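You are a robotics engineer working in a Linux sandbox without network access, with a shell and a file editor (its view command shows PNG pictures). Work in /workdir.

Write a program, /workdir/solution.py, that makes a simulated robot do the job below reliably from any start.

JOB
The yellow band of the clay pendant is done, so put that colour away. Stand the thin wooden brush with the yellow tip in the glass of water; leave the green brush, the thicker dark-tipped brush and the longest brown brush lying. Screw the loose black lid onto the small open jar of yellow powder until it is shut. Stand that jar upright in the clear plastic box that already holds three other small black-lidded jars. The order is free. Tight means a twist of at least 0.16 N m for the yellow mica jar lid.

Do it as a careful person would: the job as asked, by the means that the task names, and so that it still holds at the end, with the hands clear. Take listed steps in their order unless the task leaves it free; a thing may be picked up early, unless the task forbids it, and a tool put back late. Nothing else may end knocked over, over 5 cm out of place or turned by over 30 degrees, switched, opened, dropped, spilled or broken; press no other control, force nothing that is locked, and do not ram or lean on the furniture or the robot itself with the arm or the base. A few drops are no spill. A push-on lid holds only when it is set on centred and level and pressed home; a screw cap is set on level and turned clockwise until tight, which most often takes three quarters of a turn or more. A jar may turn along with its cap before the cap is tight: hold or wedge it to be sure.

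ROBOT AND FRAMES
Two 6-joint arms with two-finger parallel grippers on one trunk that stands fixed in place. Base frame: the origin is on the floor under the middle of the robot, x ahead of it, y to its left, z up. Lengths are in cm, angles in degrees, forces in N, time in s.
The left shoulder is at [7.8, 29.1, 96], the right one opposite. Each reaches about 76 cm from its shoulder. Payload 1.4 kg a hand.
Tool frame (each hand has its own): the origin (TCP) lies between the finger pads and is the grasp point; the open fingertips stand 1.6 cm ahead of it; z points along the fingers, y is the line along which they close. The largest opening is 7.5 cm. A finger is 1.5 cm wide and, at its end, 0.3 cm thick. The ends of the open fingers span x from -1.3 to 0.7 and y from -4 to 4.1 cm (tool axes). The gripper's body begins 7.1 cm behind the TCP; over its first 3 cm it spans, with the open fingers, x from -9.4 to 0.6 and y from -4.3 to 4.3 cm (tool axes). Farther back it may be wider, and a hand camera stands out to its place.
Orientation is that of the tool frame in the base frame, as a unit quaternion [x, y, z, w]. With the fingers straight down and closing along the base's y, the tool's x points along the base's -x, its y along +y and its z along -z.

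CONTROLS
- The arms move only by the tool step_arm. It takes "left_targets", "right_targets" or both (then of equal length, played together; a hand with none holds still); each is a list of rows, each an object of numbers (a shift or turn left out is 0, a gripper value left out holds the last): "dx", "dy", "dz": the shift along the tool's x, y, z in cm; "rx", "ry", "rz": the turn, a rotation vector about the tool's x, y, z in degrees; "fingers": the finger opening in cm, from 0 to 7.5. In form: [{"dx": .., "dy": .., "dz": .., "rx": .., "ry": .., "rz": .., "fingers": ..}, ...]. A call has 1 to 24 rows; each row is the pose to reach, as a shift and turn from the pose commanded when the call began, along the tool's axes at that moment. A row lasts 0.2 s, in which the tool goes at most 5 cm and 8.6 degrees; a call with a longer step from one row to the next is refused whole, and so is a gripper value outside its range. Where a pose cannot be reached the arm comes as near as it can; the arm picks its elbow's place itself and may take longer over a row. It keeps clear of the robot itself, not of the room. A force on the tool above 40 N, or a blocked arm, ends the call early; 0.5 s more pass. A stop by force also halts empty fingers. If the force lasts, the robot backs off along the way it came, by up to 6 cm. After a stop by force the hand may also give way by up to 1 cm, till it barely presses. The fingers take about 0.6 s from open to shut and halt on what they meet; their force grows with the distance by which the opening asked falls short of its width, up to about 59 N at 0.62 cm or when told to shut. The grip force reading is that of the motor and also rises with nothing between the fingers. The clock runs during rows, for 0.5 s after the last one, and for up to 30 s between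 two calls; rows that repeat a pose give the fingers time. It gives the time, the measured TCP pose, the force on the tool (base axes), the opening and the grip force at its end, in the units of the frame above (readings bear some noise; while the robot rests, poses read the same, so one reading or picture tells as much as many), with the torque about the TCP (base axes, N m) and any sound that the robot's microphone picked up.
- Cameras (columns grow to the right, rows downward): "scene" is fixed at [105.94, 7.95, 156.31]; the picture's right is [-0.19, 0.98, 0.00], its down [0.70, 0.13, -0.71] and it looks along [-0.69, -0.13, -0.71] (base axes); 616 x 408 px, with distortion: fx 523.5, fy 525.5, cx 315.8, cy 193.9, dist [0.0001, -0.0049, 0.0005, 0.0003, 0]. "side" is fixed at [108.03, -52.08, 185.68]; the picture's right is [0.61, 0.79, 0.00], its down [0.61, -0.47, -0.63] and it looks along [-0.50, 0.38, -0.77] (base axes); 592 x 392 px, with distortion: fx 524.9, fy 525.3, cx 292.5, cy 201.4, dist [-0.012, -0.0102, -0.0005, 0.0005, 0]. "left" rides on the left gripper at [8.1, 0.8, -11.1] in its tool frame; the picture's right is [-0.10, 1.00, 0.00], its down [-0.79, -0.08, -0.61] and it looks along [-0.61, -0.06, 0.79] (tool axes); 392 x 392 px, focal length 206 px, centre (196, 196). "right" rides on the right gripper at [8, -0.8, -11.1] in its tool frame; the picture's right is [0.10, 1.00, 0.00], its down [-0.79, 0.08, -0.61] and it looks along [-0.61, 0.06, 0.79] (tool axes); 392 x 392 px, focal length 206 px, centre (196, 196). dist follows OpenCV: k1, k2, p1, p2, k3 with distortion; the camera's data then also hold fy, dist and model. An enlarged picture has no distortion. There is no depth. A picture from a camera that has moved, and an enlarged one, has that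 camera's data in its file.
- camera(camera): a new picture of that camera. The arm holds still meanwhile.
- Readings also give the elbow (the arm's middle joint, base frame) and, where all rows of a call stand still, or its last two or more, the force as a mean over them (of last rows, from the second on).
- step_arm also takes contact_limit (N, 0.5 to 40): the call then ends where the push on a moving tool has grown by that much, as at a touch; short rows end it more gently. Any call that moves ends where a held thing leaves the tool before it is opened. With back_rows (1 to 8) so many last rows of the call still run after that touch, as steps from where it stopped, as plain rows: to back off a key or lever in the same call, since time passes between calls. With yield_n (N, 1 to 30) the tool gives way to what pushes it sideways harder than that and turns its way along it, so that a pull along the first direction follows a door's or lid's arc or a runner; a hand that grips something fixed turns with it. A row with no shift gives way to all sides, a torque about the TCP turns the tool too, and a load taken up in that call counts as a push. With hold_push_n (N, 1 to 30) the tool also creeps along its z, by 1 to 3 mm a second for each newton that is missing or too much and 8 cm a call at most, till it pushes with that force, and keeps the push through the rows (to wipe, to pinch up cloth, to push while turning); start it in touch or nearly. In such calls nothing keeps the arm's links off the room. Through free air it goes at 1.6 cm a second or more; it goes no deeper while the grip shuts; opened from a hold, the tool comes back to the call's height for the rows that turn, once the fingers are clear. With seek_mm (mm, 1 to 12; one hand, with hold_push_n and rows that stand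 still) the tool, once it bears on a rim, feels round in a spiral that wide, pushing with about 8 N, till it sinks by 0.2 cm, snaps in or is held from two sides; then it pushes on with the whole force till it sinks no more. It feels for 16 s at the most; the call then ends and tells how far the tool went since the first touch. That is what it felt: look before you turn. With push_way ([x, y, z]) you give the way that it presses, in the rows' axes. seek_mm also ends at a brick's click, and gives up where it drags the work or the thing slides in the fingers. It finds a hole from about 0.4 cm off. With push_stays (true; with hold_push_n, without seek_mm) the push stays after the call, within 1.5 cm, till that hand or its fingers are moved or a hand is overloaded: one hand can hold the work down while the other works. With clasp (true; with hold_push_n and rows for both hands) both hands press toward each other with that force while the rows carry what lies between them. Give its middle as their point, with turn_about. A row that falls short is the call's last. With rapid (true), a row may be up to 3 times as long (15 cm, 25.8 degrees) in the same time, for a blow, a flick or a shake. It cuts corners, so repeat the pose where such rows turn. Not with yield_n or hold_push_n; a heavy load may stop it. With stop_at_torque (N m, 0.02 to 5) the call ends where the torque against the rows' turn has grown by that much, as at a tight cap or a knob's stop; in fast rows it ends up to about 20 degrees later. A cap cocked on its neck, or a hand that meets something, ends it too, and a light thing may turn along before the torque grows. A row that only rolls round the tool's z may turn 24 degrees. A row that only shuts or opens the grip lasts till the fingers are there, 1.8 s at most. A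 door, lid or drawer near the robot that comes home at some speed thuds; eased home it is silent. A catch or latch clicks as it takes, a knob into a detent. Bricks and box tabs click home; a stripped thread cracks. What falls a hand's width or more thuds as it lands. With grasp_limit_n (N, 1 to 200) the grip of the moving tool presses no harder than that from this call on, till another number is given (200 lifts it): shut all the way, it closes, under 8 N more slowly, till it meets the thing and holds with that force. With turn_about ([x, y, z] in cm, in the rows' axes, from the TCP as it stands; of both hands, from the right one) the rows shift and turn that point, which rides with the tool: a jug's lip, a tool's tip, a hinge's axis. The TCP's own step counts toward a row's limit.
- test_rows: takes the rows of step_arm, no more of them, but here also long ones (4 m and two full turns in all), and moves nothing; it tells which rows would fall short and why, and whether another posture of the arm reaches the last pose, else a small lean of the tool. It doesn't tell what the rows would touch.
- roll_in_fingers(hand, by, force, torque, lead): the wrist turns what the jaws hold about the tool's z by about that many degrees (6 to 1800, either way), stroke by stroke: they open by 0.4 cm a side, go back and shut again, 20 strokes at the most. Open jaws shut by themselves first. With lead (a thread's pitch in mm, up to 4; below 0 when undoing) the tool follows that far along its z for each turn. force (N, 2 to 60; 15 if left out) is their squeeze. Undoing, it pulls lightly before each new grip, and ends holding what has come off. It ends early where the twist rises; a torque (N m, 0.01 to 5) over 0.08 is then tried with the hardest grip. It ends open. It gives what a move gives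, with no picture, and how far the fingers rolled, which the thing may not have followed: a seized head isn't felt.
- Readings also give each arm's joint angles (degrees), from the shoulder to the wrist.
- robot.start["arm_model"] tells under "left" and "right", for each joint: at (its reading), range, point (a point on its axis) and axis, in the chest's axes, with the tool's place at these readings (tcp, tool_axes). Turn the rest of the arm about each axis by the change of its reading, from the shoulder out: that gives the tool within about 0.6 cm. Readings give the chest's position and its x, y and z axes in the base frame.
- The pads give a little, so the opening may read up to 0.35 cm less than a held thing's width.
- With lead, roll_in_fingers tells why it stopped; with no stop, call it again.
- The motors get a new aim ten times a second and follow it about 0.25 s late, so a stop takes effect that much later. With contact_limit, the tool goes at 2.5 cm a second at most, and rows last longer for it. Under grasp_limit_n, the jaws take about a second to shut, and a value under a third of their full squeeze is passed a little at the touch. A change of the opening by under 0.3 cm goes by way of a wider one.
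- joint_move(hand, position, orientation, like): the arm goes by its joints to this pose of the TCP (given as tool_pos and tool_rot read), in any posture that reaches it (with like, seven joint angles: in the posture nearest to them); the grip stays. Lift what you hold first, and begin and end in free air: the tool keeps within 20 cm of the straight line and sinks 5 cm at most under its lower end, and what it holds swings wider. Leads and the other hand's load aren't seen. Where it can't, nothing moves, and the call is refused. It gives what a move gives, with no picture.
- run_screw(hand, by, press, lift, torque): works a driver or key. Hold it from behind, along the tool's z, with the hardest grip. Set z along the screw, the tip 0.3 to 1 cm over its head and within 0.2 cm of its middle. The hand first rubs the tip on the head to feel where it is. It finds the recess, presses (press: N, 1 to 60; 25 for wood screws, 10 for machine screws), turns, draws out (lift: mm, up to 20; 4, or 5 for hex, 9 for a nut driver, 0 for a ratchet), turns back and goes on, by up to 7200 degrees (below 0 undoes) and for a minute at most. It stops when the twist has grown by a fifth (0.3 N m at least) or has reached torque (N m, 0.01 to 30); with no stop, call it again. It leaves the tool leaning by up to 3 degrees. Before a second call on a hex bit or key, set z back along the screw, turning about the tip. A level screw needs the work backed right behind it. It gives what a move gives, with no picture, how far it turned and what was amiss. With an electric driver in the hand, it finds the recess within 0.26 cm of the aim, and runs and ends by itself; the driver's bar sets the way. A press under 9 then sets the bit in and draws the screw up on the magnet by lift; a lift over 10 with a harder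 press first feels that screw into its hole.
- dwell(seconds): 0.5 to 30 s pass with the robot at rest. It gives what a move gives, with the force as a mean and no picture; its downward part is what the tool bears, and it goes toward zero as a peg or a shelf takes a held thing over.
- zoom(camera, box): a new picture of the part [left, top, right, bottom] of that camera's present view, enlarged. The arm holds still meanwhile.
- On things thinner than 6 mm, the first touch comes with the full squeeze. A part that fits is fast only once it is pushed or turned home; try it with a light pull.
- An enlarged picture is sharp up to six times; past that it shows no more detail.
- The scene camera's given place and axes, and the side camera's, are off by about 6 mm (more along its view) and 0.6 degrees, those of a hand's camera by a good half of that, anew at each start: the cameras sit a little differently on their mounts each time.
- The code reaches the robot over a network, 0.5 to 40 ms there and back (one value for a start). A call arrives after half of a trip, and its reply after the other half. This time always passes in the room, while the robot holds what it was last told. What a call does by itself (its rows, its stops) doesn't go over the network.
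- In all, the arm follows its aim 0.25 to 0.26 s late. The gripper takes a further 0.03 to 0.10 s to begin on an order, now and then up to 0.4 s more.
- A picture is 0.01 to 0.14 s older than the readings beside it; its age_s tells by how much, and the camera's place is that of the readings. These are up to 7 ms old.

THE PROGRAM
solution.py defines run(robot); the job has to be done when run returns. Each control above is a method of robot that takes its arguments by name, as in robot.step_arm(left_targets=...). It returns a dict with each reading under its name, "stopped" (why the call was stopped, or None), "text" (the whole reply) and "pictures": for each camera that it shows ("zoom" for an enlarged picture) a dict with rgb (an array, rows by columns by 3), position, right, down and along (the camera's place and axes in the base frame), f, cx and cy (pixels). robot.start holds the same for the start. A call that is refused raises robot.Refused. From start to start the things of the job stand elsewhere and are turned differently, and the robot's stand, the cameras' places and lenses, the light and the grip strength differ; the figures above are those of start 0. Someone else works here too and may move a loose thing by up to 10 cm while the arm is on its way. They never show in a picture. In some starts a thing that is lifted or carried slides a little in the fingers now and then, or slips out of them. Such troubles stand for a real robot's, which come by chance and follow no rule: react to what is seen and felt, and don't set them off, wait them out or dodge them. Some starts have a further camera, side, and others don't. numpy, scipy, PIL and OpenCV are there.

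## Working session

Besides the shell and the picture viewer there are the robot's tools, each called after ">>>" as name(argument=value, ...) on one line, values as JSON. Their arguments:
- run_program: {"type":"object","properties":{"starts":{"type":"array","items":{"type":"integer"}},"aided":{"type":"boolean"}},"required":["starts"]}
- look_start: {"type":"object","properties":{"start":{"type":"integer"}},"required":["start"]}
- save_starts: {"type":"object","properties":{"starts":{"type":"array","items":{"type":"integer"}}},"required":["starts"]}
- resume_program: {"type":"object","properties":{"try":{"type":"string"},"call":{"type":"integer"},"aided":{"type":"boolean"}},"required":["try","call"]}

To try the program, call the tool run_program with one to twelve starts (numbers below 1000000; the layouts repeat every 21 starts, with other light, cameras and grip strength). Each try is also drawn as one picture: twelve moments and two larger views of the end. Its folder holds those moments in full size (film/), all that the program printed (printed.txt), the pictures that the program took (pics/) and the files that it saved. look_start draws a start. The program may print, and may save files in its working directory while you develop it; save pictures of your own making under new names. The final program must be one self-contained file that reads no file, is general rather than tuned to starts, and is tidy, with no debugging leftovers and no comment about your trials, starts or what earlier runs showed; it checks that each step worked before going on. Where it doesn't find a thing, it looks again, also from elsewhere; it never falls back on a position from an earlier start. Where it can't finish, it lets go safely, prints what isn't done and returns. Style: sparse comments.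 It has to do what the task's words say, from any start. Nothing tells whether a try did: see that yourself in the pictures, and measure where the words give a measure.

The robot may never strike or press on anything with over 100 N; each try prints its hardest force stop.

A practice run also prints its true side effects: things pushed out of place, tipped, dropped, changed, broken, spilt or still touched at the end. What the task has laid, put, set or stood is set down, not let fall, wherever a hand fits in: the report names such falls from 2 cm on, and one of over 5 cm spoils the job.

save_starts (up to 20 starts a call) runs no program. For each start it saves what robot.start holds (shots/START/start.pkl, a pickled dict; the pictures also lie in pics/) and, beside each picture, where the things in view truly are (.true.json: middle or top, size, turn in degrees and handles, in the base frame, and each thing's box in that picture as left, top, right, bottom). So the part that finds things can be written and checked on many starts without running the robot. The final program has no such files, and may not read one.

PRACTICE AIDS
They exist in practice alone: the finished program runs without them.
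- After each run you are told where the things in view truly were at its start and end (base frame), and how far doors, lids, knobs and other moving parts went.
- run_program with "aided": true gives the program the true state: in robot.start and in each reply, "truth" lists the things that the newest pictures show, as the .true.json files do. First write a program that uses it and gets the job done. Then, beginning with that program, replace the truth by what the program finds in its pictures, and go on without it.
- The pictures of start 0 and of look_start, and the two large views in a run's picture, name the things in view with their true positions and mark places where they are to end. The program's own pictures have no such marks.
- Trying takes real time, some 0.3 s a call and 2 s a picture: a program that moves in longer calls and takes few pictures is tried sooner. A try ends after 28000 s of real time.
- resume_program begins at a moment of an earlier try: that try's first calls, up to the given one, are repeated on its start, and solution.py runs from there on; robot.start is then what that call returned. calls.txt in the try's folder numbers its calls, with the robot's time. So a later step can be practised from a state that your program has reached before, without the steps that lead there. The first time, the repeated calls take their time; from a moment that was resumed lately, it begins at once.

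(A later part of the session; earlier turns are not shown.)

```bash
cd /workdir && cat src/p1_base.py src/p2_arm.py
```

```text
"""Put the yellow colour away: lid onto the jar, jar into the clear box, brush into the water glass.

Lengths are in cm, angles in degrees, all places in the base frame.
"""
import itertools

import cv2
import numpy as np
from scipy.spatial.transform import Rotation

UP = np.array([0.0, 0.0, 1.0])
WORKTOP = 80.0                      # nominal; the survey measures it
AREA = (22.0, 78.0, -46.0, 46.0)    # part of the worktop that is searched: x from, to, y from, to

LID_RADIUS, LID_HEIGHT, THREAD_PITCH = 1.8, 1.45, 0.33
JAR_RADIUS, JAR_HEIGHT, CLOSED_HEIGHT = 1.73, 3.3, 3.62
GLASS_RADIUS, GLASS_HEIGHT, GLASS_DEPTH = 3.4, 7.6, 7.0
BOX_SIZE, BOX_HEIGHT = np.array([15.9, 11.9]), 3.6
BRUSH_LENGTH, ROD_HEIGHT = 20.0, 0.45
APEX = np.array([0.63, 0.0, 1.48])  # the corner of a fingertip, in the tool frame


class Trouble(Exception):
    """A step did not work."""


def turn(vector):
    return Rotation.from_rotvec(vector, degrees=True).as_matrix()


def turn_of(matrix):
    return Rotation.from_matrix(matrix).as_rotvec(degrees=True)


def orthonormal(matrix):
    u, _, v = np.linalg.svd(matrix)
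    return u @ v


def unit(v):
    return v / np.linalg.norm(v, axis=-1, keepdims=True)


def heading(angle):
    a = np.radians(angle)
    return np.stack([np.cos(a), np.sin(a), 0 * a], -1)


def bearing(v):
    return float(np.degrees(np.arctan2(v[1], v[0])))


def wrap(angle):
    return (angle + 180) % 360 - 180


def at_height(p, z):
    return np.array([p[0], p[1], z], float)


def apart(a, b):
    return float(np.hypot(a[0] - b[0], a[1] - b[1]))


def attitude(yaw, tilt=0.0):
    """Fingers down, then swung forward by tilt; forward is the side away from the hand's camera."""
    return turn([0, 0, yaw]) @ turn([0, -tilt, 0]) @ np.diag([-1.0, 1.0, -1.0])


def skew(v):
    return np.cross(np.eye(3), v[..., None, :])


# ---------------------------------------------------------------- arms

class Chain:
    """Kinematics of one arm, as its motors read it and as it truly stands."""

    JOINTS = [0, 1, 3, 4, 5, 6]
    HOME = np.array([0.0, 20, 85, 75, 90, 0])
    # spread of: six joint zeros, wrist sag (2), mounting place, camera place, camera turn
    SPREAD = np.array([0.7, 0.15, 0.15, 4, 3, 3] + [0.15] * 2 + [0.2] * 3 + [0.06] * 3 + [0.3] * 3)

    def __init__(self, start, side):
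        model, chest = start["arm_model"][side], np.array(start["chest position"])
        self.zero = np.array(model["at"])[self.JOINTS]
        self.limits = np.array(model["range"])[self.JOINTS]
        self.points = np.array(model["point"])[self.JOINTS] + chest
        self.axes = unit(np.array(model["axis"])[self.JOINTS])
        self.tcp = np.array(model["tcp"]) + chest
        self.tool = orthonormal(np.array(model["tool_axes"]).T)
        self.set_errors(np.zeros(len(self.SPREAD)))

    def read(self, q):
        """Tool place, axes, Jacobian (per degree) and joint points for these joint angles."""
        R, t, axes, points = np.eye(3), np.zeros(3), [], []
        for axis, point, angle in zip(self.axes, self.points, np.radians(q - self.zero)):
            axes.append(R @ axis)
            points.append(R @ point + t)
            M = cv2.Rodrigues(axis * angle)[0]
            t, R = R @ (point - M @ point) + t, R @ M
        p, axes, points = R @ self.tcp + t, np.array(axes), np.array(points)
        return p, R @ self.tool, np.vstack([np.radians(np.cross(axes, p - points)).T, axes.T]), points

    def _bent(self, q):
        p, _, J, points = self.read(q)
        weight = np.cross(0.62 * points[5] + 0.38 * p - points[3:5], -0.11 * UP)
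        sag = (weight * J[3:, 3:5].T).sum(1) * (self.errors[6:8] + [0.4, 0.25])
        return q + self.errors[:6] + np.r_[0, 0, 0, sag, 0]

    def set_errors(self, errors):
        self.errors = errors
        self.shift = self.read(self.HOME)[0] - self.read(self._bent(self.HOME))[0] + errors[8:11] - 0.15 * UP

    def true(self, q):
        p, R, J, points = self.read(self._bent(q))
        return p + self.shift, R, J, points + self.shift

    def solve(self, p, R, q, model=None):
        """Joint angles for a pose, and their least distance from a limit (negative: out of reach)."""
        q, weight = q.astype(float), np.array([1, 1, 1, 0.4, 0.4, 0.4])
        for _ in range(30):
            here, axes, J, _ = (model or self.true)(q)
            miss = np.r_[p - here, np.degrees(cv2.Rodrigues(R @ axes.T)[0][:, 0])] * weight
            if np.abs(miss).max() < 0.003:
                return q, self.margin(q)
            J = J * weight[:, None]
            step = np.linalg.solve(J.T @ J + 1e-4 * np.eye(6), J.T @ miss)
            q = q + step * min(1, 25 / np.abs(step).max())
        return q, -90.0

    def margin(self, q):
        both = np.array([q, q + self.errors[:6]])
        return float(min((both - self.limits[:, 0]).min(), (self.limits[:, 1] - both).min()))

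    def posture(self, p, R):
        """Like solve, from a guess with the elbow up."""
        inward = np.sign(self.axes[0][2])
        azimuth = bearing(p - self.points[0])
        roll = wrap(bearing(np.cross(R[:, 1], UP)) - azimuth)
        return self.solve(p, R, np.array([inward * azimuth, 35, 75, 60, 90, -inward * roll]))


def eased(length, speed):
    """Fractions of a way that is gone in steps of speed at the most, ever smaller toward its end."""
    steps = [0.04, 0.08, 0.14, 0.24]
    while sum(steps) < length:
        steps.append(min(1.7 * steps[-1], speed))
    return np.cumsum(steps[::-1]) / sum(steps)


class Arm:
    """Moves one hand in true poses, making up for the joints' friction.

    The motors' aim is the posture goal plus a lead against friction. In free air the goal is set back to where the
    arm has got to after each move; in moves that press on something it is kept.
    """

    LAG = np.array([0.18, 0.75, 0.32, 0.27, 0.26, 0.3])

    def __init__(self, robot, side):
        self.robot, self.side = robot, side
        self.chain = Chain(robot.start, side)
        self.take(robot.start)
        self.goal, self.lead = self.q, np.zeros(6)
        picture = robot.start["pictures"][side]
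        p, R = self.chain.read(self.q)[:2]
        self.eye = R.T @ (np.array(picture["position"]) - p)
        self.eye_axes = R.T @ camera_axes(picture)

    def take(self, reply):
        side = self.side
        rough = np.array(reply[side + "_joint angles"], float)[Chain.JOINTS]
        p, R, J, _ = self.chain.read(rough)
        weight = np.array([5, 5, 5, 0.3, 0.3, 0.3])
        miss = np.r_[reply[side + "_tool_pos"] - p, turn_of(Rotation.from_quat(reply[side + "_tool_rot"]).as_matrix() @ R.T)]
        J = J * weight[:, None]
        self.q = rough + np.linalg.solve(J.T @ J + 0.2 * np.eye(6), J.T @ (miss * weight))
        self.gap = reply[side + "_finger_gap"]
        self.force = np.array(reply[side + "_force"], float)
        self.stopped = reply["stopped"]

    @property
    def p(self):
        return self.chain.true(self.q)[0]

    @property
    def R(self):
        return self.chain.true(self.q)[1]

    def _rows_between(self, a, b):
        (p0, R0), (p1, R1) = self.chain.read(a)[:2], self.chain.read(b)[:2]
        return int(max(np.linalg.norm(p1 - p0) / 4.2, np.linalg.norm(turn_of(R0.T @ R1)) / 8.0)) + 1

    def command(self, aims, fingers=None, **options):
        """Play joint aims as rows; returns whether they ran to their end."""
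        last = self.goal + self.lead
        aims = [q for a, b in zip([last] + aims, aims) for q in np.linspace(a, b, self._rows_between(a, b) + 1)[1:]]
        for first in range(0, len(aims), 24):
            p0, R0 = self.chain.read(last)[:2]
            rows = []
            for last in aims[first:first + 24]:
                p, R = self.chain.read(last)[:2]
                values = np.r_[R0.T @ (p - p0), turn_of(R0.T @ R)]
                rows.append(dict(zip(("dx", "dy", "dz", "rx", "ry", "rz"), map(float, values))))
                if fingers is not None:
                    rows[-1]["fingers"] = float(fingers)
            self.take(self.robot.step_arm(**{self.side + "_targets": rows}, **options))
            if self.stopped:
                self.goal, self.lead = self.q, np.zeros(6)
                return False
        return True

    def follow(self, postures, fingers=None, pressing=False, **options):
        """Run through postures, each joint's aim leading it by its friction lag."""
        lead, wanted, last, aims = self.lead, np.zeros(6), self.goal, []
        for k, q in enumerate(postures):
            ahead = postures[min(k + 3, len(postures) - 1)] - last
            wanted = np.where(np.abs(ahead) > 0.06, np.sign(ahead) * self.LAG, wanted)
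            lead = lead + np.clip(wanted - lead, -0.7 * self.LAG, 0.7 * self.LAG)
            aims.append(q + lead)
            last = q
        if self.command(aims, fingers, **options):
            self.goal = last if pressing else self.q
            self.lead = np.clip(aims[-1] - self.goal, -self.LAG - 0.06, self.LAG + 0.06)
        elif "stop_at_torque" not in options:
            raise Trouble(f"the {self.side} hand was stopped: {self.stopped}")

    def trim(self, p, R, within):
        """Correct the hand's place; the shoulder, which sticks most, is spared where that tilts the hand little."""
        weight, pushed = np.array([1, 1, 1, 0.1, 0.1, 0.1]), np.zeros(3)
        for _ in range(8):
            here, axes, J, _ = self.chain.true(self.q)
            miss = np.r_[p - here, turn_of(R @ axes.T)]
            if np.linalg.norm(miss[:3]) < within and np.linalg.norm(miss[3:]) < 1.5 or np.linalg.norm(pushed) > 1.2:
                return
            step = np.linalg.lstsq(J * weight[:, None] * [1, 0, 1, 1, 1, 1], miss * weight, rcond=None)[0]
            if np.linalg.norm((miss - J @ step)[3:]) > 1.0:
                step = np.linalg.solve(J.T @ J + 1e-4 * np.eye(6), J.T @ miss)
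            self.follow([self.q + s * step for s in (0.3, 0.55, 0.75, 0.85)])
            pushed += p - self.p

    def line(self, p, R, speed):
        """Postures along the straight way to a pose, slowing at its end; speed is in cm a row."""
        p0, R0 = self.chain.true(self.goal)[:2]
        swing = turn_of(R0.T @ R)
        postures, q = [], self.goal
        for s in eased(max(np.linalg.norm(p - p0), np.linalg.norm(swing) * max(speed / 6.5, 0.25)), speed):
            q, margin = self.chain.solve(p0 + s * (p - p0), R0 @ turn(s * swing), q)
            if margin < min(0.5, self.chain.margin(self.goal) - 0.5):
                raise Trouble(f"the {self.side} hand cannot reach {np.round(p, 1)}")
            postures.append(q)
        return postures

    def move(self, p, R, speed=2.0, within=None):
        """Go straight to a pose; with within (cm), correct until the hand is that near."""
        self.follow(self.line(p, R, speed))
        if within:
            self.trim(p, R, within)

    def press(self, p, R, speed=0.3):
        """Go slowly toward a pose that may lie a little beyond a touch."""
        self.follow(self.line(p, R, speed), pressing=True)

    def swing(self, p, R, fingers=None):
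        """Go to a pose in free air by turning the joints evenly."""
        goal, margin = self.chain.posture(p, R)
        if margin < 0.5:
            raise Trouble(f"the {self.side} hand cannot reach {np.round(p, 1)}")
        poses = [self.chain.read(q)[:2] for q in np.linspace(self.goal, goal, 13)]
        steps = [max(np.linalg.norm(b[0] - a[0]) / 3.2, np.linalg.norm(turn_of(a[1].T @ b[1])) / 6.5)
                 for a, b in zip(poses, poses[1:])]
        self.follow(list(np.linspace(self.goal, goal, int(12 * max(steps)) + 2)[1:]), fingers)

    def glide(self, p, R):
        """Go straight if the joints allow it, else by turning them evenly."""
        try:
            self.line(p, R, 2.0)
        except Trouble:
            return self.swing(p, R)
        self.move(p, R)

    def screw(self, p, R, point, angle, step=7.0, **options):
        """Turn the hand clockwise from the pose p, R about its z through point; returns the angle that it went."""
        axis, postures, q = -R[:, 2], [], self.goal
        for a in np.linspace(0, angle, int(abs(angle) / step) + 2)[1:]:
            M = turn(-a * axis)
            q, margin = self.chain.solve(point + M @ (p - point) - a / 360 * THREAD_PITCH * axis, M @ R, q)
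            if margin < 1:
                break
            postures.append(q)
        if postures:
            self.follow(postures, **options)
        went = np.degrees(np.arctan2(np.cross(self.R[:, 1], R[:, 1]) @ axis, self.R[:, 1] @ R[:, 1]))
        return angle / 2 + wrap(went - angle / 2)

    def reaches(self, p, R):
        """Whether a pose is in reach with the elbow bent; a stretched arm misjudges forces."""
        if apart(p, self.chain.points[0]) > 75:
            return False
        q, margin = self.chain.posture(p, R)
        return margin > 2.5 and q[2] > 33

    def leaning(self, p, R):
        """R, leant away from the shoulder no more than it takes to reach p."""
        axis = unit(np.cross(p - self.chain.points[0], UP))
        for tilt in range(0, 72, 2):
            if self.reaches(p, turn(tilt * axis) @ R):
                return turn(tilt * axis) @ R
        raise Trouble(f"the {self.side} hand cannot reach {np.round(p, 1)}")

    def grip(self, fingers, force=None):
        options = {} if force is None else {"grasp_limit_n": force}
        self.command([self.goal + self.lead] * 2, fingers, **options)

    def relax(self):
        """Take back what the command presses with."""
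        self.command([self.q] * 2)
        self.goal, self.lead = self.q, np.zeros(6)

    def mount(self, view):
        """Give a picture of this hand the camera's true place."""
        p, R = self.chain.true(view.q)[:2]
        view.C = p + R @ (self.eye + self.chain.errors[11:14])
        view.R = R @ turn(self.chain.errors[14:17]) @ self.eye_axes
        view.tool = p, R

    def look(self, box=None):
        if box is None:
            picture = self.robot.camera(camera=self.side)["pictures"][self.side]
        else:
            picture = self.robot.zoom(camera=self.side, box=[int(b) for b in box])["pictures"]["zoom"]
        view = View(picture)
        view.q, view.arm = self.q, self
        self.mount(view)
        view.hide_gripper(self.gap)
        return view

    def look_at(self, point, radius):
        """An enlarged picture of a ball of that radius."""
        view = View(self.robot.start["pictures"][self.side])
        view.q = self.q
        self.mount(view)
        return self.look(view.box_around(point, radius))
```

```bash
cd /workdir && cat src/p7_job.py | head -420
```

```text
# ---------------------------------------------------------------- the job

# viewpoints of the hands: x, y, z, yaw, tilt
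TOURS = {"left": [(29, 16, 100, 0, 0), (40, 24, 95, 10, 0), (50, 14, 93, -20, 18), (41, 6, 93.5, -35, 8), (39, 14, 93, -85, 0), (42, 16, 93, 45, 0)],
         "right": [(31, -12, 100, 0, 0), (42, -22, 96, 0, 5), (54, -16, 95, 10, 25), (52, -2, 94, 35, 32), (42, -4, 95, 40, 15)]}
PARK = {"left": np.array([26.0, 30, 100]), "right": np.array([26.0, -30, 100])}
YAWS = range(-180, 180, 10)
TOUR_SHIFTS = np.array([(0, 0, 0), (-4, 4, 2), (2, -4, 4)])
CRUISE, HIGH_CRUISE = 14.0, 25.0
OPENING = 4.6
LID_GRIP, BODY_GRIP = -0.45, 0.9    # how far the grasp point lies under a thing's top
BRUSH_RISE = 59


def yaw_of(R):
    return bearing(np.cross(R[:, 1], UP))


def centre_of(place):
    return np.reshape(place, (-1, 3)).mean(0)


def moved(a, b):
    """How far the corners of one place lie from those of another."""
    return max(min(apart(p, q) for q in np.reshape(b, (-1, 3))) for p in np.reshape(a, (-1, 3)))


class Hold:
    """A thing in a hand: its reference point and axes in the tool frame, and where it was taken from."""

    def __init__(self, name, arm, place):
        self.name, self.arm, self.home = name, arm, place
        self.point, self.axes = arm.R.T @ (place - arm.p), arm.R.T
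        self.pose, self.gap = (arm.p, arm.R), arm.gap

    @property
    def place(self):
        return self.arm.p + self.arm.R @ self.point

    @property
    def lost(self):
        return self.arm.gap < 0.5 * self.gap

    def check(self):
        if self.lost:
            raise Trouble(f"the {self.name} slipped out of the fingers")

    def upright(self, yaw):
        """The hand's attitude that holds the thing as it lay, at that yaw."""
        return turn([0, 0, yaw - yaw_of(self.axes.T)]) @ self.axes.T

    def measure_lid(self, view):
        """Update where a black lid sits in the fingers, from this hand's view."""
        self.check()
        top = locate(view, lid_edges, self.place, self.arm.R @ self.axes, 1.0, 0.8)
        log("in hand", self.arm, -1 if top is None else self.arm.R.T @ (top - self.place))
        if top is not None:
            self.point = self.arm.R.T @ (top - self.arm.p)

    def measure_brush(self, view):
        """Update the brush from the other hand's view if it has swung in the fingers; returns whether it has."""
        arm, way = self.arm, self.axes[:, 0]
        pivot = self.point + (APEX - self.point) @ way * way
        angles, shifts = (a.ravel() for a in np.meshgrid(np.arange(-50, 50, 1.5), np.arange(-2, 2, 0.15)))
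        swings = turn(angles[:, None] * [0, 1, 0])
        ways, pivots = swings @ way, pivot + shifts[:, None] * (swings @ self.axes[:, 2])
        scores = rod_scores([view], *(arm.p + (pivots - length * ways) @ arm.R.T for length in (1, 8)))
        best = scores.argmax()
        log("swung", arm, scores[best], angles[best], shifts[best], scores[np.abs(angles - angles[best]) > 8].max())
        if scores[best] < max(scores[np.abs(angles) < 4].max() + 0.05, 0.28):
            return False
        self.point, self.axes = pivot + swings[best] @ (self.point - pivot), swings[best] @ self.axes
        return True

    def hide_in(self, view):
        if self.name != "brush":
            axes = self.arm.R @ self.axes
            depths = 0, LID_HEIGHT if self.name == "lid" else CLOSED_HEIGHT
            view.hide(np.concatenate([ring(self.place - depth * axes[:, 2], LID_RADIUS + 0.1, axes=axes)[0] for depth in depths]))


class Job:
    def __init__(self, robot):
        self.robot = robot
        self.left, self.right = self.arms = Arm(robot, "left"), Arm(robot, "right")
        self.overhead = Overhead(robot)
        self.level, self.relief = WORKTOP, None
        self.known, self.last_seen, self.other_jars = dict.fromkeys(FINDERS), {}, None
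        self.hold, self.box_views, self.shifts = None, {}, itertools.cycle(TOUR_SHIFTS)
        self.capped = self.tight = self.brush_released = self.brush_stands = False

    @property
    def cruise(self):
        return HIGH_CRUISE if self.brush_released else CRUISE

    # ------------------------------------------------------------ looking

    def tour(self, arm, shift):
        views, tips = [], []
        for x, y, z, yaw, tilt in TOURS[arm.side]:
            p = np.array([x, y, z + self.cruise - CRUISE]) + shift
            arm.swing(p, arm.leaning(p, attitude(yaw, tilt)))
            views.append(arm.look())
            if self.hold and self.hold.arm is arm:
                self.hold.hide_in(views[-1])
            if self.relief is None:
                tips.append(arm.look([98, 100, 294, 296]))
        if tips:
            place_camera(arm, tips)
        self.park(arm)
        return views

    def survey(self):
        """Look at the worktop from many sides, other ones each time, calibrate the arms by it and find everything."""
        for arm in self.arms:
            self.park(arm)
        shift = next(self.shifts)
        views = [self.overhead.look()] + self.tour(self.left, shift) + self.tour(self.right, shift)
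        for reach in (9, 3.5):
            spots, _ = calibrate(views, self.arms, View(self.robot.start["pictures"]["scene"]), reach)
        self.overhead.C, self.overhead.R = views[0].C, views[0].R
        self.level = float(np.percentile(spots[:, 2], 30))
        self.relief = Relief(views, self.level)
        found = {name: find(views, self.level) for name, find in FINDERS.items()}
        if self.other_jars is None:
            self.other_jars = [top for _, top in closed_jars(views, self.level, 0.25)]
        if found["jar"] is not None:
            self.capped = self.tight = False
        elif self.capped:
            tops = [top for _, top in closed_jars(views, self.level) if all(apart(top, other) > 1.5 for other in self.other_jars)]
            found.update(lid=None, jar=min(tops, key=lambda top: apart(top, self.last_seen["jar"]), default=None))
        for name, place in found.items():
            self.note(name, None if self.hold and self.hold.name == name else place)
        for k, ends in enumerate(find_rods(views, self.level)):
            if found["brush"] is None or Post(found["brush"], 0).clearance(ends.mean(0)[None]) > 0.6:
                self.relief.add(k, Post(ends + 0.35 * UP, 0.35))
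        if self.brush_released:
            self.brush_stands = found["glass"] is not None and holds_brush(views, found["glass"])
        elif found["box"] is not None:
            for arm in self.arms:
                self.box_views[arm] = self.watch(arm, centre_of(found["box"]), 9)
                self.park(arm)
        log("survey", self.left, self.level, *[centre_of(p) if p is not None else -1 for p in found.values()])

    def note(self, name, place):
        """Keep where a thing is, or with None that this isn't known."""
        self.known[name] = place
        self.relief.posts.pop(name, None)
        if place is not None:
            self.last_seen[name] = place
            if name == "box":
                self.relief.paint(place, 0.8, BOX_HEIGHT)
            elif name == "brush":
                self.relief.add(name, Post(place + 0.35 * UP, 0.35))
            else:
                self.relief.add(name, Post(place, GLASS_RADIUS if name == "glass" else LID_RADIUS))

    def need(self, name):
        """Where a thing is; if that isn't known, it is looked for, also from other viewpoints."""
        for _ in TOUR_SHIFTS:
            if self.known[name] is None:
                self.survey()
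        if self.known[name] is None:
            raise Trouble(f"the {name} was not found")
        return self.known[name]

    def other(self, arm):
        return self.right if arm is self.left else self.left

    def watch(self, arm, point, radius):
        """An enlarged view of a place from an idle hand, which keeps to its own side."""
        side, clear_of_fingers = np.sign(PARK[arm.side][1]), turn([0, -12, 0]) @ UP
        p = np.array([28, side * np.clip(side * point[1] + 23, 25, 40), self.level + 25])
        attitudes = [attitude(yaw, tilt) for yaw in range(-70, 80, 10) for tilt in range(10, 80, 5)]
        attitudes.sort(key=lambda R: -R @ clear_of_fingers @ unit(point - p - R @ arm.eye))
        self.rise(arm)
        arm.swing(p, next((R for R in attitudes if arm.reaches(p, R)), attitude(0, 30)))
        return arm.look_at(point, radius)

    def approach(self, name, go, measure):
        """Bring a hand to a thing and measure it from there; follows it if it has been moved meanwhile."""
        last = None
        for _ in range(5):
            place = self.need(name)
            arm = go(place)
            seen = measure(arm, place)
            log("approach " + name, arm, -1 if seen is None else moved(seen, place))
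            if seen is None and last is not None and moved(place, last) < 0.8:
                seen = place
            self.note(name, seen)
            if seen is not None and moved(seen, place) < 1:
                return arm, seen
            print(f"The {name} is not seen where it was; looking again.")
            last = place
        raise Trouble(f"the {name} could not be seen from close by")

    # ------------------------------------------------------------ moving

    def choose(self, options, gap, but=(), most=70):
        """Of options (cost, arm, poses, ...), the one in reach whose poses crowd other things least; or None."""
        points = hand_points(gap)
        costs = [o[0] + max(self.relief.crowding(points @ R.T + p, but) for p, R in o[2]) for o in options]
        for k in np.argsort(costs):
            if costs[k] < most and all(options[k][1].reaches(*pose) for pose in options[k][2]):
                return options[k]
        return None

    def rise(self, arm, height=0.0):
        up = at_height(arm.p, self.level + max(height, self.cruise))
        if arm.p[2] < up[2] - 1.5:
            arm.glide(up, arm.leaning(up, arm.R))

    def park(self, arm):
        if apart(arm.p, PARK[arm.side]) > 5:
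            self.rise(arm)
            p = PARK[arm.side] + max(self.cruise - 20, 0) * UP
            arm.swing(p, arm.leaning(p, attitude(0)))

    def travel(self, arm, p, R, fingers=None):
        self.park(self.other(arm))
        if apart(arm.p, p) > 2.5 or abs(wrap(yaw_of(arm.R) - yaw_of(R))) > 100 or fingers is not None:
            self.rise(arm)
            over = at_height(p, max(p[2], self.level + self.cruise))
            arm.swing(over, arm.leaning(over, R), fingers)
        if self.hold:
            self.hold.check()
        arm.glide(p, R)
        arm.trim(p, R, 0.25)

    # ------------------------------------------------------------ round things

    def edges(self, name):
        return jar_edges if name == "jar" and not self.capped else lid_edges

    def grasp(self, name, top, arms, tilts, depth):
        """The best grip on a lid or jar: (cost, arm, poses); or None."""
        options = []
        for arm, yaw, tilt in itertools.product(arms, YAWS, tilts):
            if abs(wrap(yaw - bearing(top - arm.chain.points[0]))) < 110:
                R = attitude(yaw, tilt)
                p = top - 0.2 * R[:, 0] - depth * UP
                options.append((0.2 * tilt, arm, [(p, R), (p + 3 * UP, R)]))
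        return self.choose(options, OPENING, but=[name])

    def take(self, name, arms, tilts, depth):
        plan = {}

        def go(top):
            grasp = self.grasp(name, top, arms, tilts, depth)
            if grasp is None:
                raise Trouble(f"there is no way to grip the {name}")
            _, arm, ((p, R), hover) = grasp
            plan.update(offset=p - top, R=R)
            self.travel(arm, *hover, fingers=OPENING)
            return arm

        arm, top = self.approach(name, go, lambda arm, top: locate(arm.look_at(top - UP, 4.5), self.edges(name), top))
        arm.move(top + plan["offset"], plan["R"], within=0.15)
        arm.grip(0, 200)
        self.note(name, None)
        if not 2.9 < arm.gap < 3.9:
            arm.grip(OPENING)
            raise Trouble(f"the fingers missed the {name}")
        self.hold = Hold(name, arm, top)
        arm.move(arm.p + 3 * UP, plan["R"])
        self.hold.check()

    def release(self, gap):
        arm, self.hold = self.hold.arm, None
        arm.relax()
        arm.grip(gap)

    def set_down(self, top, yaw):
        """Lower the held thing until it stands with its top there, let go and see where it stands."""
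        hold, arm = self.hold, self.hold.arm
        if self.edges(hold.name) is lid_edges:
            hold.measure_lid(arm.look_at(hold.place - UP, 4))
        R = hold.upright(yaw)
        p = top - R @ hold.point
        arm.move(p + 0.6 * UP, R, within=0.2)
        hold.check()
        arm.press(p - 0.4 * UP, R)
        log("set down", arm, hold.place - top)
        self.release(OPENING)
        arm.glide(at_height(arm.p, p[2] + 3), arm.leaning(at_height(arm.p, p[2] + 3), R))
        self.last_seen[hold.name] = top
        self.note(hold.name, locate(arm.look_at(top - UP, 4.5), self.edges(hold.name), top))
        log("stands", arm, -1 if self.known[hold.name] is None else self.known[hold.name] - top)

    def put(self, suits=lambda top: True):
        """Stand the held thing on a free spot near where it was taken, if possible on one that suits."""
        hold, arm = self.hold, self.hold.arm
        height = LID_HEIGHT if hold.name == "lid" else CLOSED_HEIGHT if self.capped else JAR_HEIGHT
        spots = [hold.home, *ring(hold.home, 0.7, 8)[0], *self.relief.free_spots(2.2)]
        tops = [at_height(spot, self.level + 0.1 + height) for spot in spots]
        base = ring(-height * UP, LID_RADIUS, 16)[0]
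        tops.sort(key=lambda top: self.relief.crowding(top + base) + apart(top, hold.home))
        for test in (suits, lambda top: True):
            for top in tops[:80]:
                attitudes = [hold.upright(yaw) for yaw in YAWS if abs(wrap(yaw - bearing(top - arm.chain.points[0]))) < 110]
                choice = self.choose([(0, arm, [(top - R @ hold.point + rise * UP, R) for rise in (0, 3)]) for R in attitudes], OPENING, most=25)
                if choice and test(top):
                    self.travel(arm, *choice[2][1])
                    return self.set_down(top, yaw_of(choice[2][0][1]))
        raise Trouble(f"there is no room to set the {hold.name} down")

    def bring_near(self, name, suits, depth):
        """Move a thing to a place that suits, unless it has one."""
        if not suits(self.need(name)):
            self.take(name, self.arms, range(0, 50, 8), depth)
            self.put(suits)

    # ------------------------------------------------------------ closing the jar

    def twist(self, top):
        """The left hand's best quarter turn over the jar: (cost, arm, poses); or None."""
        p = top + 1.1 * UP
        options = [(abs(wrap(yaw - 45 - bearing(top - self.left.chain.points[0]))) / -45, self.left,
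                    [(p, attitude(yaw - a)) for a in (0, 45, 90)] + [(top + 4.6 * UP + 1.5 * heading(yaw), attitude(yaw))]) for yaw in YAWS]
        return self.choose(options, 3.6, but=["jar", "lid"])

    def cap_jar(self):
        """Press the lid on the jar's mouth until the jar comes up with it."""
        arm, plan = self.left, {}
        if self.hold is None:
            self.bring_near("jar", self.twist, BODY_GRIP)
            self.bring_near("lid", lambda top: self.grasp("lid", top, [arm], [0], LID_GRIP), LID_GRIP)
            self.take("lid", [arm], [0], LID_GRIP)
        hold = self.hold

        def go(top):
            twist = self.twist(top)
            if twist is None:
                raise Trouble("the hand cannot turn the lid where the jar stands")
            p, plan["R"] = twist[2][-1]
            self.travel(arm, p, plan["R"])
            return arm

        def measure(arm, top):
            view = arm.look_at((top + hold.place) / 2 - 0.5 * UP, 5)
            hold.measure_lid(view)
            hold.hide_in(view)
            return locate(view, jar_edges, top)

        for count in range(8):
            _, top = self.approach("jar", go, measure)
            self.seat_lid(top + 0.035 * count * heading(137 * count), plan["R"])
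            arm.move(at_height(arm.p, top[2] + 3.5), attitude(yaw_of(arm.R)), speed=1)
            self.note("jar", measure(go(top), top))
            if self.known["jar"] is None:
                self.capped, hold.name, hold.home = True, "jar", top
                return
        raise Trouble("the lid does not go onto the jar")

    def seat_lid(self, top, R):
        """Press the lid lightly on the jar's mouth and twist it a little, so that it sinks into the thread."""
        arm, hold = self.left, self.hold
        on_rim = top + LID_HEIGHT * UP
        arm.move(on_rim + 0.4 * UP - R @ hold.point, R, within=0.1)
        hold.check()
        arm.press(on_rim - 0.6 * UP - R @ hold.point, R, speed=0.15)
        for _ in range(3):
            sunk = on_rim[2] - hold.place[2]
            log("twist", arm, sunk, (hold.place - top)[:2])
            aim = at_height(top + 0.5 * (top - hold.place), on_rim[2] - np.clip(sunk, 0, 0.9) - 0.6)
            arm.screw(aim - R @ hold.point, R, aim, 15, step=3.0, pressing=True)
            R = turn([0, 0, -15]) @ R
            if sunk > 0.65:
                break
        log("seated", arm, on_rim[2] - hold.place[2], (hold.place - top)[:2])

    def meeting(self):
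        """Attitudes and a place in the air at which the left hand turns the lid and the right holds the jar's foot."""
        options = []
        for x, y, rise, way in itertools.product((35, 38, 41, 44), (10, 15, 20), (19, 21, 23), (80, 90, 100)):
            p, lean = np.array([x, y, self.level + rise]), turn(35 * np.cross(UP, heading(way)))
            turning = [(p, lean @ attitude(way - 35 - a)) for a in (0, 45, 90)]
            R = attitude(way, 90)
            holding = [(p - 3.9 * lean[:, 2] - back * R[:, 2], R) for back in (0, 3, 6, 9)]
            options.append((0.3 * rise - 0.1 * x + abs(way - 90) / 10, self.right, holding, turning))
        while options:
            choice = self.choose(options, 6.5)
            if choice is None:
                break
            if all(self.left.reaches(*pose) for pose in choice[3]):
                return *choice[3][0], choice[2][0][1]
            options = [o for o in options if o is not choice]
        raise Trouble("the hands have no room to meet")

    def hold_foot(self, foot, R):
        """Shut the right hand on the jar under the left; returns where it holds, or None if no jar hangs there."""
        right, axis = self.right, -self.left.R[:, 2]
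        for _ in range(3):
            right.move(foot, R, within=0.15, speed=1)
            right.grip(0, 200)
            log("foot", right)
            if 3.15 < right.gap < 3.65:
                return foot
            foot = foot + (0.35 if right.gap < 3.4 else -0.35) * axis
            right.grip(5.5)
        return None

    def tighten(self):
        """Turn the lid, which carries the jar, against the right hand until it stops twice in a row."""
        left, right, hold = self.left, self.right, self.hold
        p, R, holding = self.meeting()
        self.travel(left, p, R)
        hold.measure_lid(left.look_at(hold.place + R[:, 2], 4.5))
        foot = hold.place + 3.55 * R[:, 2]
        back = foot - 9 * holding[:, 2]
        try:
            right.swing(back + 4 * UP, holding, fingers=6.5)
            right.move(back, holding)
            right.move(foot - 4.5 * holding[:, 2], holding)
            stopped = False
            for _ in range(9):
                foot = self.hold_foot(foot, holding)
                hold.check()
                if foot is None:
                    self.capped, hold.name = False, "lid"
```

```bash
cd /workdir && cat src/p7_job.py | tail -n +420; cat dlog.py sm.py build.py; ls runs | tail -15; cp -r src tmp/src_032
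```

```text
                    self.capped, hold.name = False, "lid"
                    return
                went = left.screw(left.p, R, hold.place, 90, step=3.0, pressing=True, stop_at_torque=0.3)
                log("turn", left, went)
                hold.check()
                if stopped and left.stopped and went < 25:
                    self.tight = True
                    return
                stopped = bool(left.stopped)
                right.grip(5.5)
                left.screw(left.p, left.R, hold.place, -went)
                left.move(p, R, within=0.2)
            raise Trouble("the lid does not get tight")
        finally:
            right.grip(6)
            right.glide(back, holding)
            right.glide(back + 4 * UP, holding)
            self.park(right)

    def close_jar(self):
        self.need("jar")
        if self.capped and not self.tight:
            self.bring_near("jar", lambda top: self.grasp("jar", top, [self.left], [0], LID_GRIP), BODY_GRIP)
            self.take("jar", [self.left], [0], LID_GRIP)
        for _ in range(5):
            if self.tight:
                return
            if not self.capped:
                self.cap_jar()
            self.tighten()
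        raise Trouble("the lid does not go onto the jar")

    # ------------------------------------------------------------ the box

    def berth(self, corners, arms, attitudes):
        """The best place for the jar in the box, for attitudes (tilt, axes): (cost, arm, poses, top, tilt)."""
        origin, a, b = corners[0], corners[1] - corners[0], corners[3] - corners[0]
        steps = [np.arange(2.9, np.linalg.norm(side) - 2.8, 0.67) for side in (a, b)]
        tops = [at_height(origin + i * unit(a) + j * unit(b), self.level + 0.15 + CLOSED_HEIGHT) for i, j in itertools.product(*steps)]
        around = np.concatenate([ring(-2.5 * UP, r, 16)[0] for r in (1.0, 1.9, 2.7)])
        tops = sorted((self.relief.crowding(top + around), k, top) for k, top in enumerate(tops))[:12]
        options = [(0.3 * (cost + tilt), arm, [(top + (rise - BODY_GRIP) * UP, R) for rise in (0, 4)], top, tilt)
                   for (cost, _, top), arm, (tilt, R) in itertools.product(tops, arms, attitudes)
                   if abs(wrap(yaw_of(R) - bearing(top - arm.chain.points[0]))) < 50]
        choice = self.choose(options, OPENING, but=["jar"])
        if choice is None:
            raise Trouble("there is no room for the jar in the box")
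        return choice

    def is_boxed(self):
        corners, top = self.need("box"), self.need("jar")
        return self.tight and cv2.pointPolygonTest(np.float32(corners[:, :2]), tuple(top[:2]), True) > 1.0

    def box_jar(self):
        if not self.tight:
            self.close_jar()
        elif self.is_boxed():
            return
        attitudes = [(tilt, attitude(yaw, tilt)) for yaw in YAWS for tilt in (0, 15, 30, 35, 40, 45, 50)]
        _, arm, _, _, tilt = self.berth(self.need("box"), self.arms, attitudes)
        log("berth", arm, tilt)

        def suits(top):
            return self.grasp("jar", top, [arm], range(tilt + 2, 56, 4), BODY_GRIP)

        if self.hold:
            self.put(suits)
        self.bring_near("jar", suits, BODY_GRIP)
        self.take("jar", [arm], range(tilt + 2, 56, 4), BODY_GRIP)
        hold, plan = self.hold, {}

        def go(corners):
            _, _, (_, hover), top, _ = self.berth(corners, [arm], [(0, hold.upright(yaw)) for yaw in range(-180, 180, 5)])
            plan.update(top=top, yaw=yaw_of(hover[1]))
            self.travel(arm, *hover)
            return arm

        def measure(arm, corners):
            idle, centre = self.other(arm), centre_of(corners)
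            like = likeness(self.box_views[idle], self.watch(idle, centre, 9), centre - 1.5 * UP)
            log("box likeness", arm, like)
            return corners if like > 0.5 else None

        self.approach("box", go, measure)
        self.set_down(**plan)
        if not self.is_boxed():
            raise Trouble("the jar does not stand in the box")

    # ------------------------------------------------------------ the brush

    def take_brush(self):
        plan = {}

        def pose(ends, length, tilt):
            way = unit(ends[1] - ends[0])
            R = attitude(bearing(way), tilt)
            return at_height(ends[0] + length * way, self.level + 0.05) - R @ APEX, R

        def go(ends):
            options = []
            for arm, length, tilt in itertools.product(self.arms, (10.5, 11.5, 12.5, 13.5), (10, 20)):
                p, R = pose(ends, length, tilt)
                poses = [(p, R), (p + 3 * UP, R), (p + 5 * UP + 8 * unit(ends[0] - ends[1]), R)]
                options.append((0.1 * tilt + abs(length - 11.5) + apart(p, arm.chain.points[0]) / 10, arm, poses, length, tilt))
            grasp = self.choose(options, 1.9, but=["brush"])
            if grasp is None:
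                raise Trouble("there is no way to grip the brush")
            plan.update(length=grasp[3], tilt=grasp[4])
            self.travel(grasp[1], *grasp[2][2], fingers=1.9)
            return grasp[1]

        arm, ends = self.approach("brush", go, lambda arm, ends: locate_brush(arm.look(), ends))
        p, R = pose(ends, **plan)
        arm.move(p + 3 * UP, R)
        arm.move(p + 0.9 * UP, R, within=0.15)
        arm.press(p - 0.15 * UP, R)
        log("brush down", arm)
        arm.grip(0, 30)
        log("brush grip", arm)
        self.note("brush", None)
        if not 0.15 < arm.gap < 0.9:
            arm.grip(1.9)
            raise Trouble("the fingers missed the brush")
        self.hold = Hold("brush", arm, ends[0])
        self.hold.axes = self.hold.axes @ turn([0, 0, bearing(ends[1] - ends[0])])
        arm.move(arm.p + 3 * UP, R, speed=1)
        self.hold.check()

    def stand_brush(self):
        self.need("glass")
        if self.brush_stands:
            return
        self.take_brush()
        hold, arm, plan = self.hold, self.hold.arm, {}

        def poses(rim, yaw):
            """With the tip over the glass; with the tip on its bottom; drawn back from there."""
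            R = turn([0, 0, yaw]) @ turn([0, -BRUSH_RISE, 0]) @ hold.axes.T
            down = rim - (GLASS_DEPTH - 0.2) * UP - 1.9 * heading(yaw) - R @ hold.point
            return [(rim + 2.2 * UP - R @ hold.point, R), (down, R), (down - 5 * R[:, 2] + UP, R)]

        def go(rim):
            ahead = bearing(rim - arm.chain.points[0])
            choice = self.choose([(abs(wrap(yaw - ahead)) / 30, arm, poses(rim, yaw), yaw) for yaw in YAWS], 3, but=["glass"])
            if choice is None:
                raise Trouble("the hand has no room at the glass")
            plan["yaw"] = choice[3]
            self.rise(arm, 19)
            self.travel(arm, *choice[2][0])
            return arm

        _, rim = self.approach("glass", go, lambda _, rim: locate(self.overhead.look_at(rim, 6, height=8), rim_edges, rim, depth=0))
        if hold.measure_brush(self.watch(self.other(arm), arm.p, 10)):
            go(rim)
        (over, R), (down, _), back = poses(rim, plan["yaw"])
        arm.move(down + unit(over - down), R, speed=1, within=0.2)
        hold.check()
        arm.press(down, R)
        log("in glass", arm)
        self.brush_released = True
        self.release(3)
        arm.move(*back, speed=1)
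        self.survey()
        if not self.brush_stands:
            raise Trouble("the brush is not seen standing in the glass")

    def let_go(self):
        """Put back whatever a hand still holds."""
        hold = self.hold
        if hold is None:
            return
        if hold.lost:
            self.release(5)
        elif hold.name == "brush":
            p, R = hold.pose
            self.rise(hold.arm, 19)
            self.travel(hold.arm, p + 3 * UP, R)
            hold.arm.press(p, R)
            self.release(1.9)
        else:
            self.put()


def attempt(robot, step, aim):
    try:
        step()
        return True
    except (Trouble, robot.Refused, np.linalg.LinAlgError, cv2.error, ValueError) as trouble:
        print(f"While trying to {aim}: {trouble}.")
        return False


def run(robot):
    job = Job(robot)
    for step, aim in ((job.box_jar, "close the jar and stand it in the box"), (job.stand_brush, "stand the brush in the glass")):
        for _ in range(4):
            if attempt(robot, step, aim):
                break
            attempt(robot, job.let_go, "let go")
            job.known = dict.fromkeys(FINDERS)
        else:
            print(f"Not done: {aim}.")
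    for arm in job.arms:
        attempt(robot, lambda: job.park(arm), "clear the hands")
def log(tag, a, *more):
    LOG.append(" ".join(map(str, (tag, len(REC.calls), "p", a.p, "tilt", np.round(a.R[:2, 2] * 57.3), "yaw %.0f" % yaw_of(a.R), "F", np.round(a.force), "gap", a.gap, *[np.round(m, 2) for m in more], (a.stopped or "")[17:60]))))
    open("log.txt", "w").write("\n".join(LOG) + "\n")
LOG = []
"""sm.py prefix [tags..]: compact log summary"""
import sys,glob,re
tags=sys.argv[2:]
for d in sorted(glob.glob(f'runs/{sys.argv[1]}*')):
    out=[]
    for l in open(d+'/log.txt'):
        m=re.match(r'(.*?) (\d+) p (\[.*?\]) tilt (\[.*?\]) yaw (\S+) F (\[.*?\]) gap (\S+) ?(.*)',l)
        if not m or (tags and not any(m[1].startswith(t) for t in tags)): continue
        rest=re.sub(r'\s+',' ',m[8]).replace('[ ','[').replace(' ]',']').replace('0.','.').strip()
        rest=re.sub(r'\((left|right) hand\): the torque.*','S',rest)
        out.append(f"{m[1]}@{m[2]} {m[7] if m[1] in('foot','brush grip') else ''}{rest}")
    print(d[5:],' | '.join(out))
"""build.py final | dev [extra.py ...] [run:call]"""
import sys,glob
mode=sys.argv[1];extra=[a for a in sys.argv[2:] if a.endswith('.py')];rep=[a for a in sys.argv[2:] if ':' in a]
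txt='\n\n'.join(open(f).read().strip('\n')+'\n' for f in sorted(glob.glob('src/p*.py'))+extra)
if mode=='dev':
    txt+='\n_REPLAY = %r\n'%((rep[0].split(':')[0],int(rep[0].split(':')[1])) if rep else None,)+open('devwrap.py').read()
compile(txt,'solution.py','exec');open('solution.py','w').write(txt);print(len(txt.splitlines()),'lines')
031_start209
031_start210
031_start211
032_start137402
032_start250881
032_start3117
032_start333337
032_start412096
032_start48213
032_start587341
032_start640027
032_start731958
032_start866420
032_start90555
032_start954113
```

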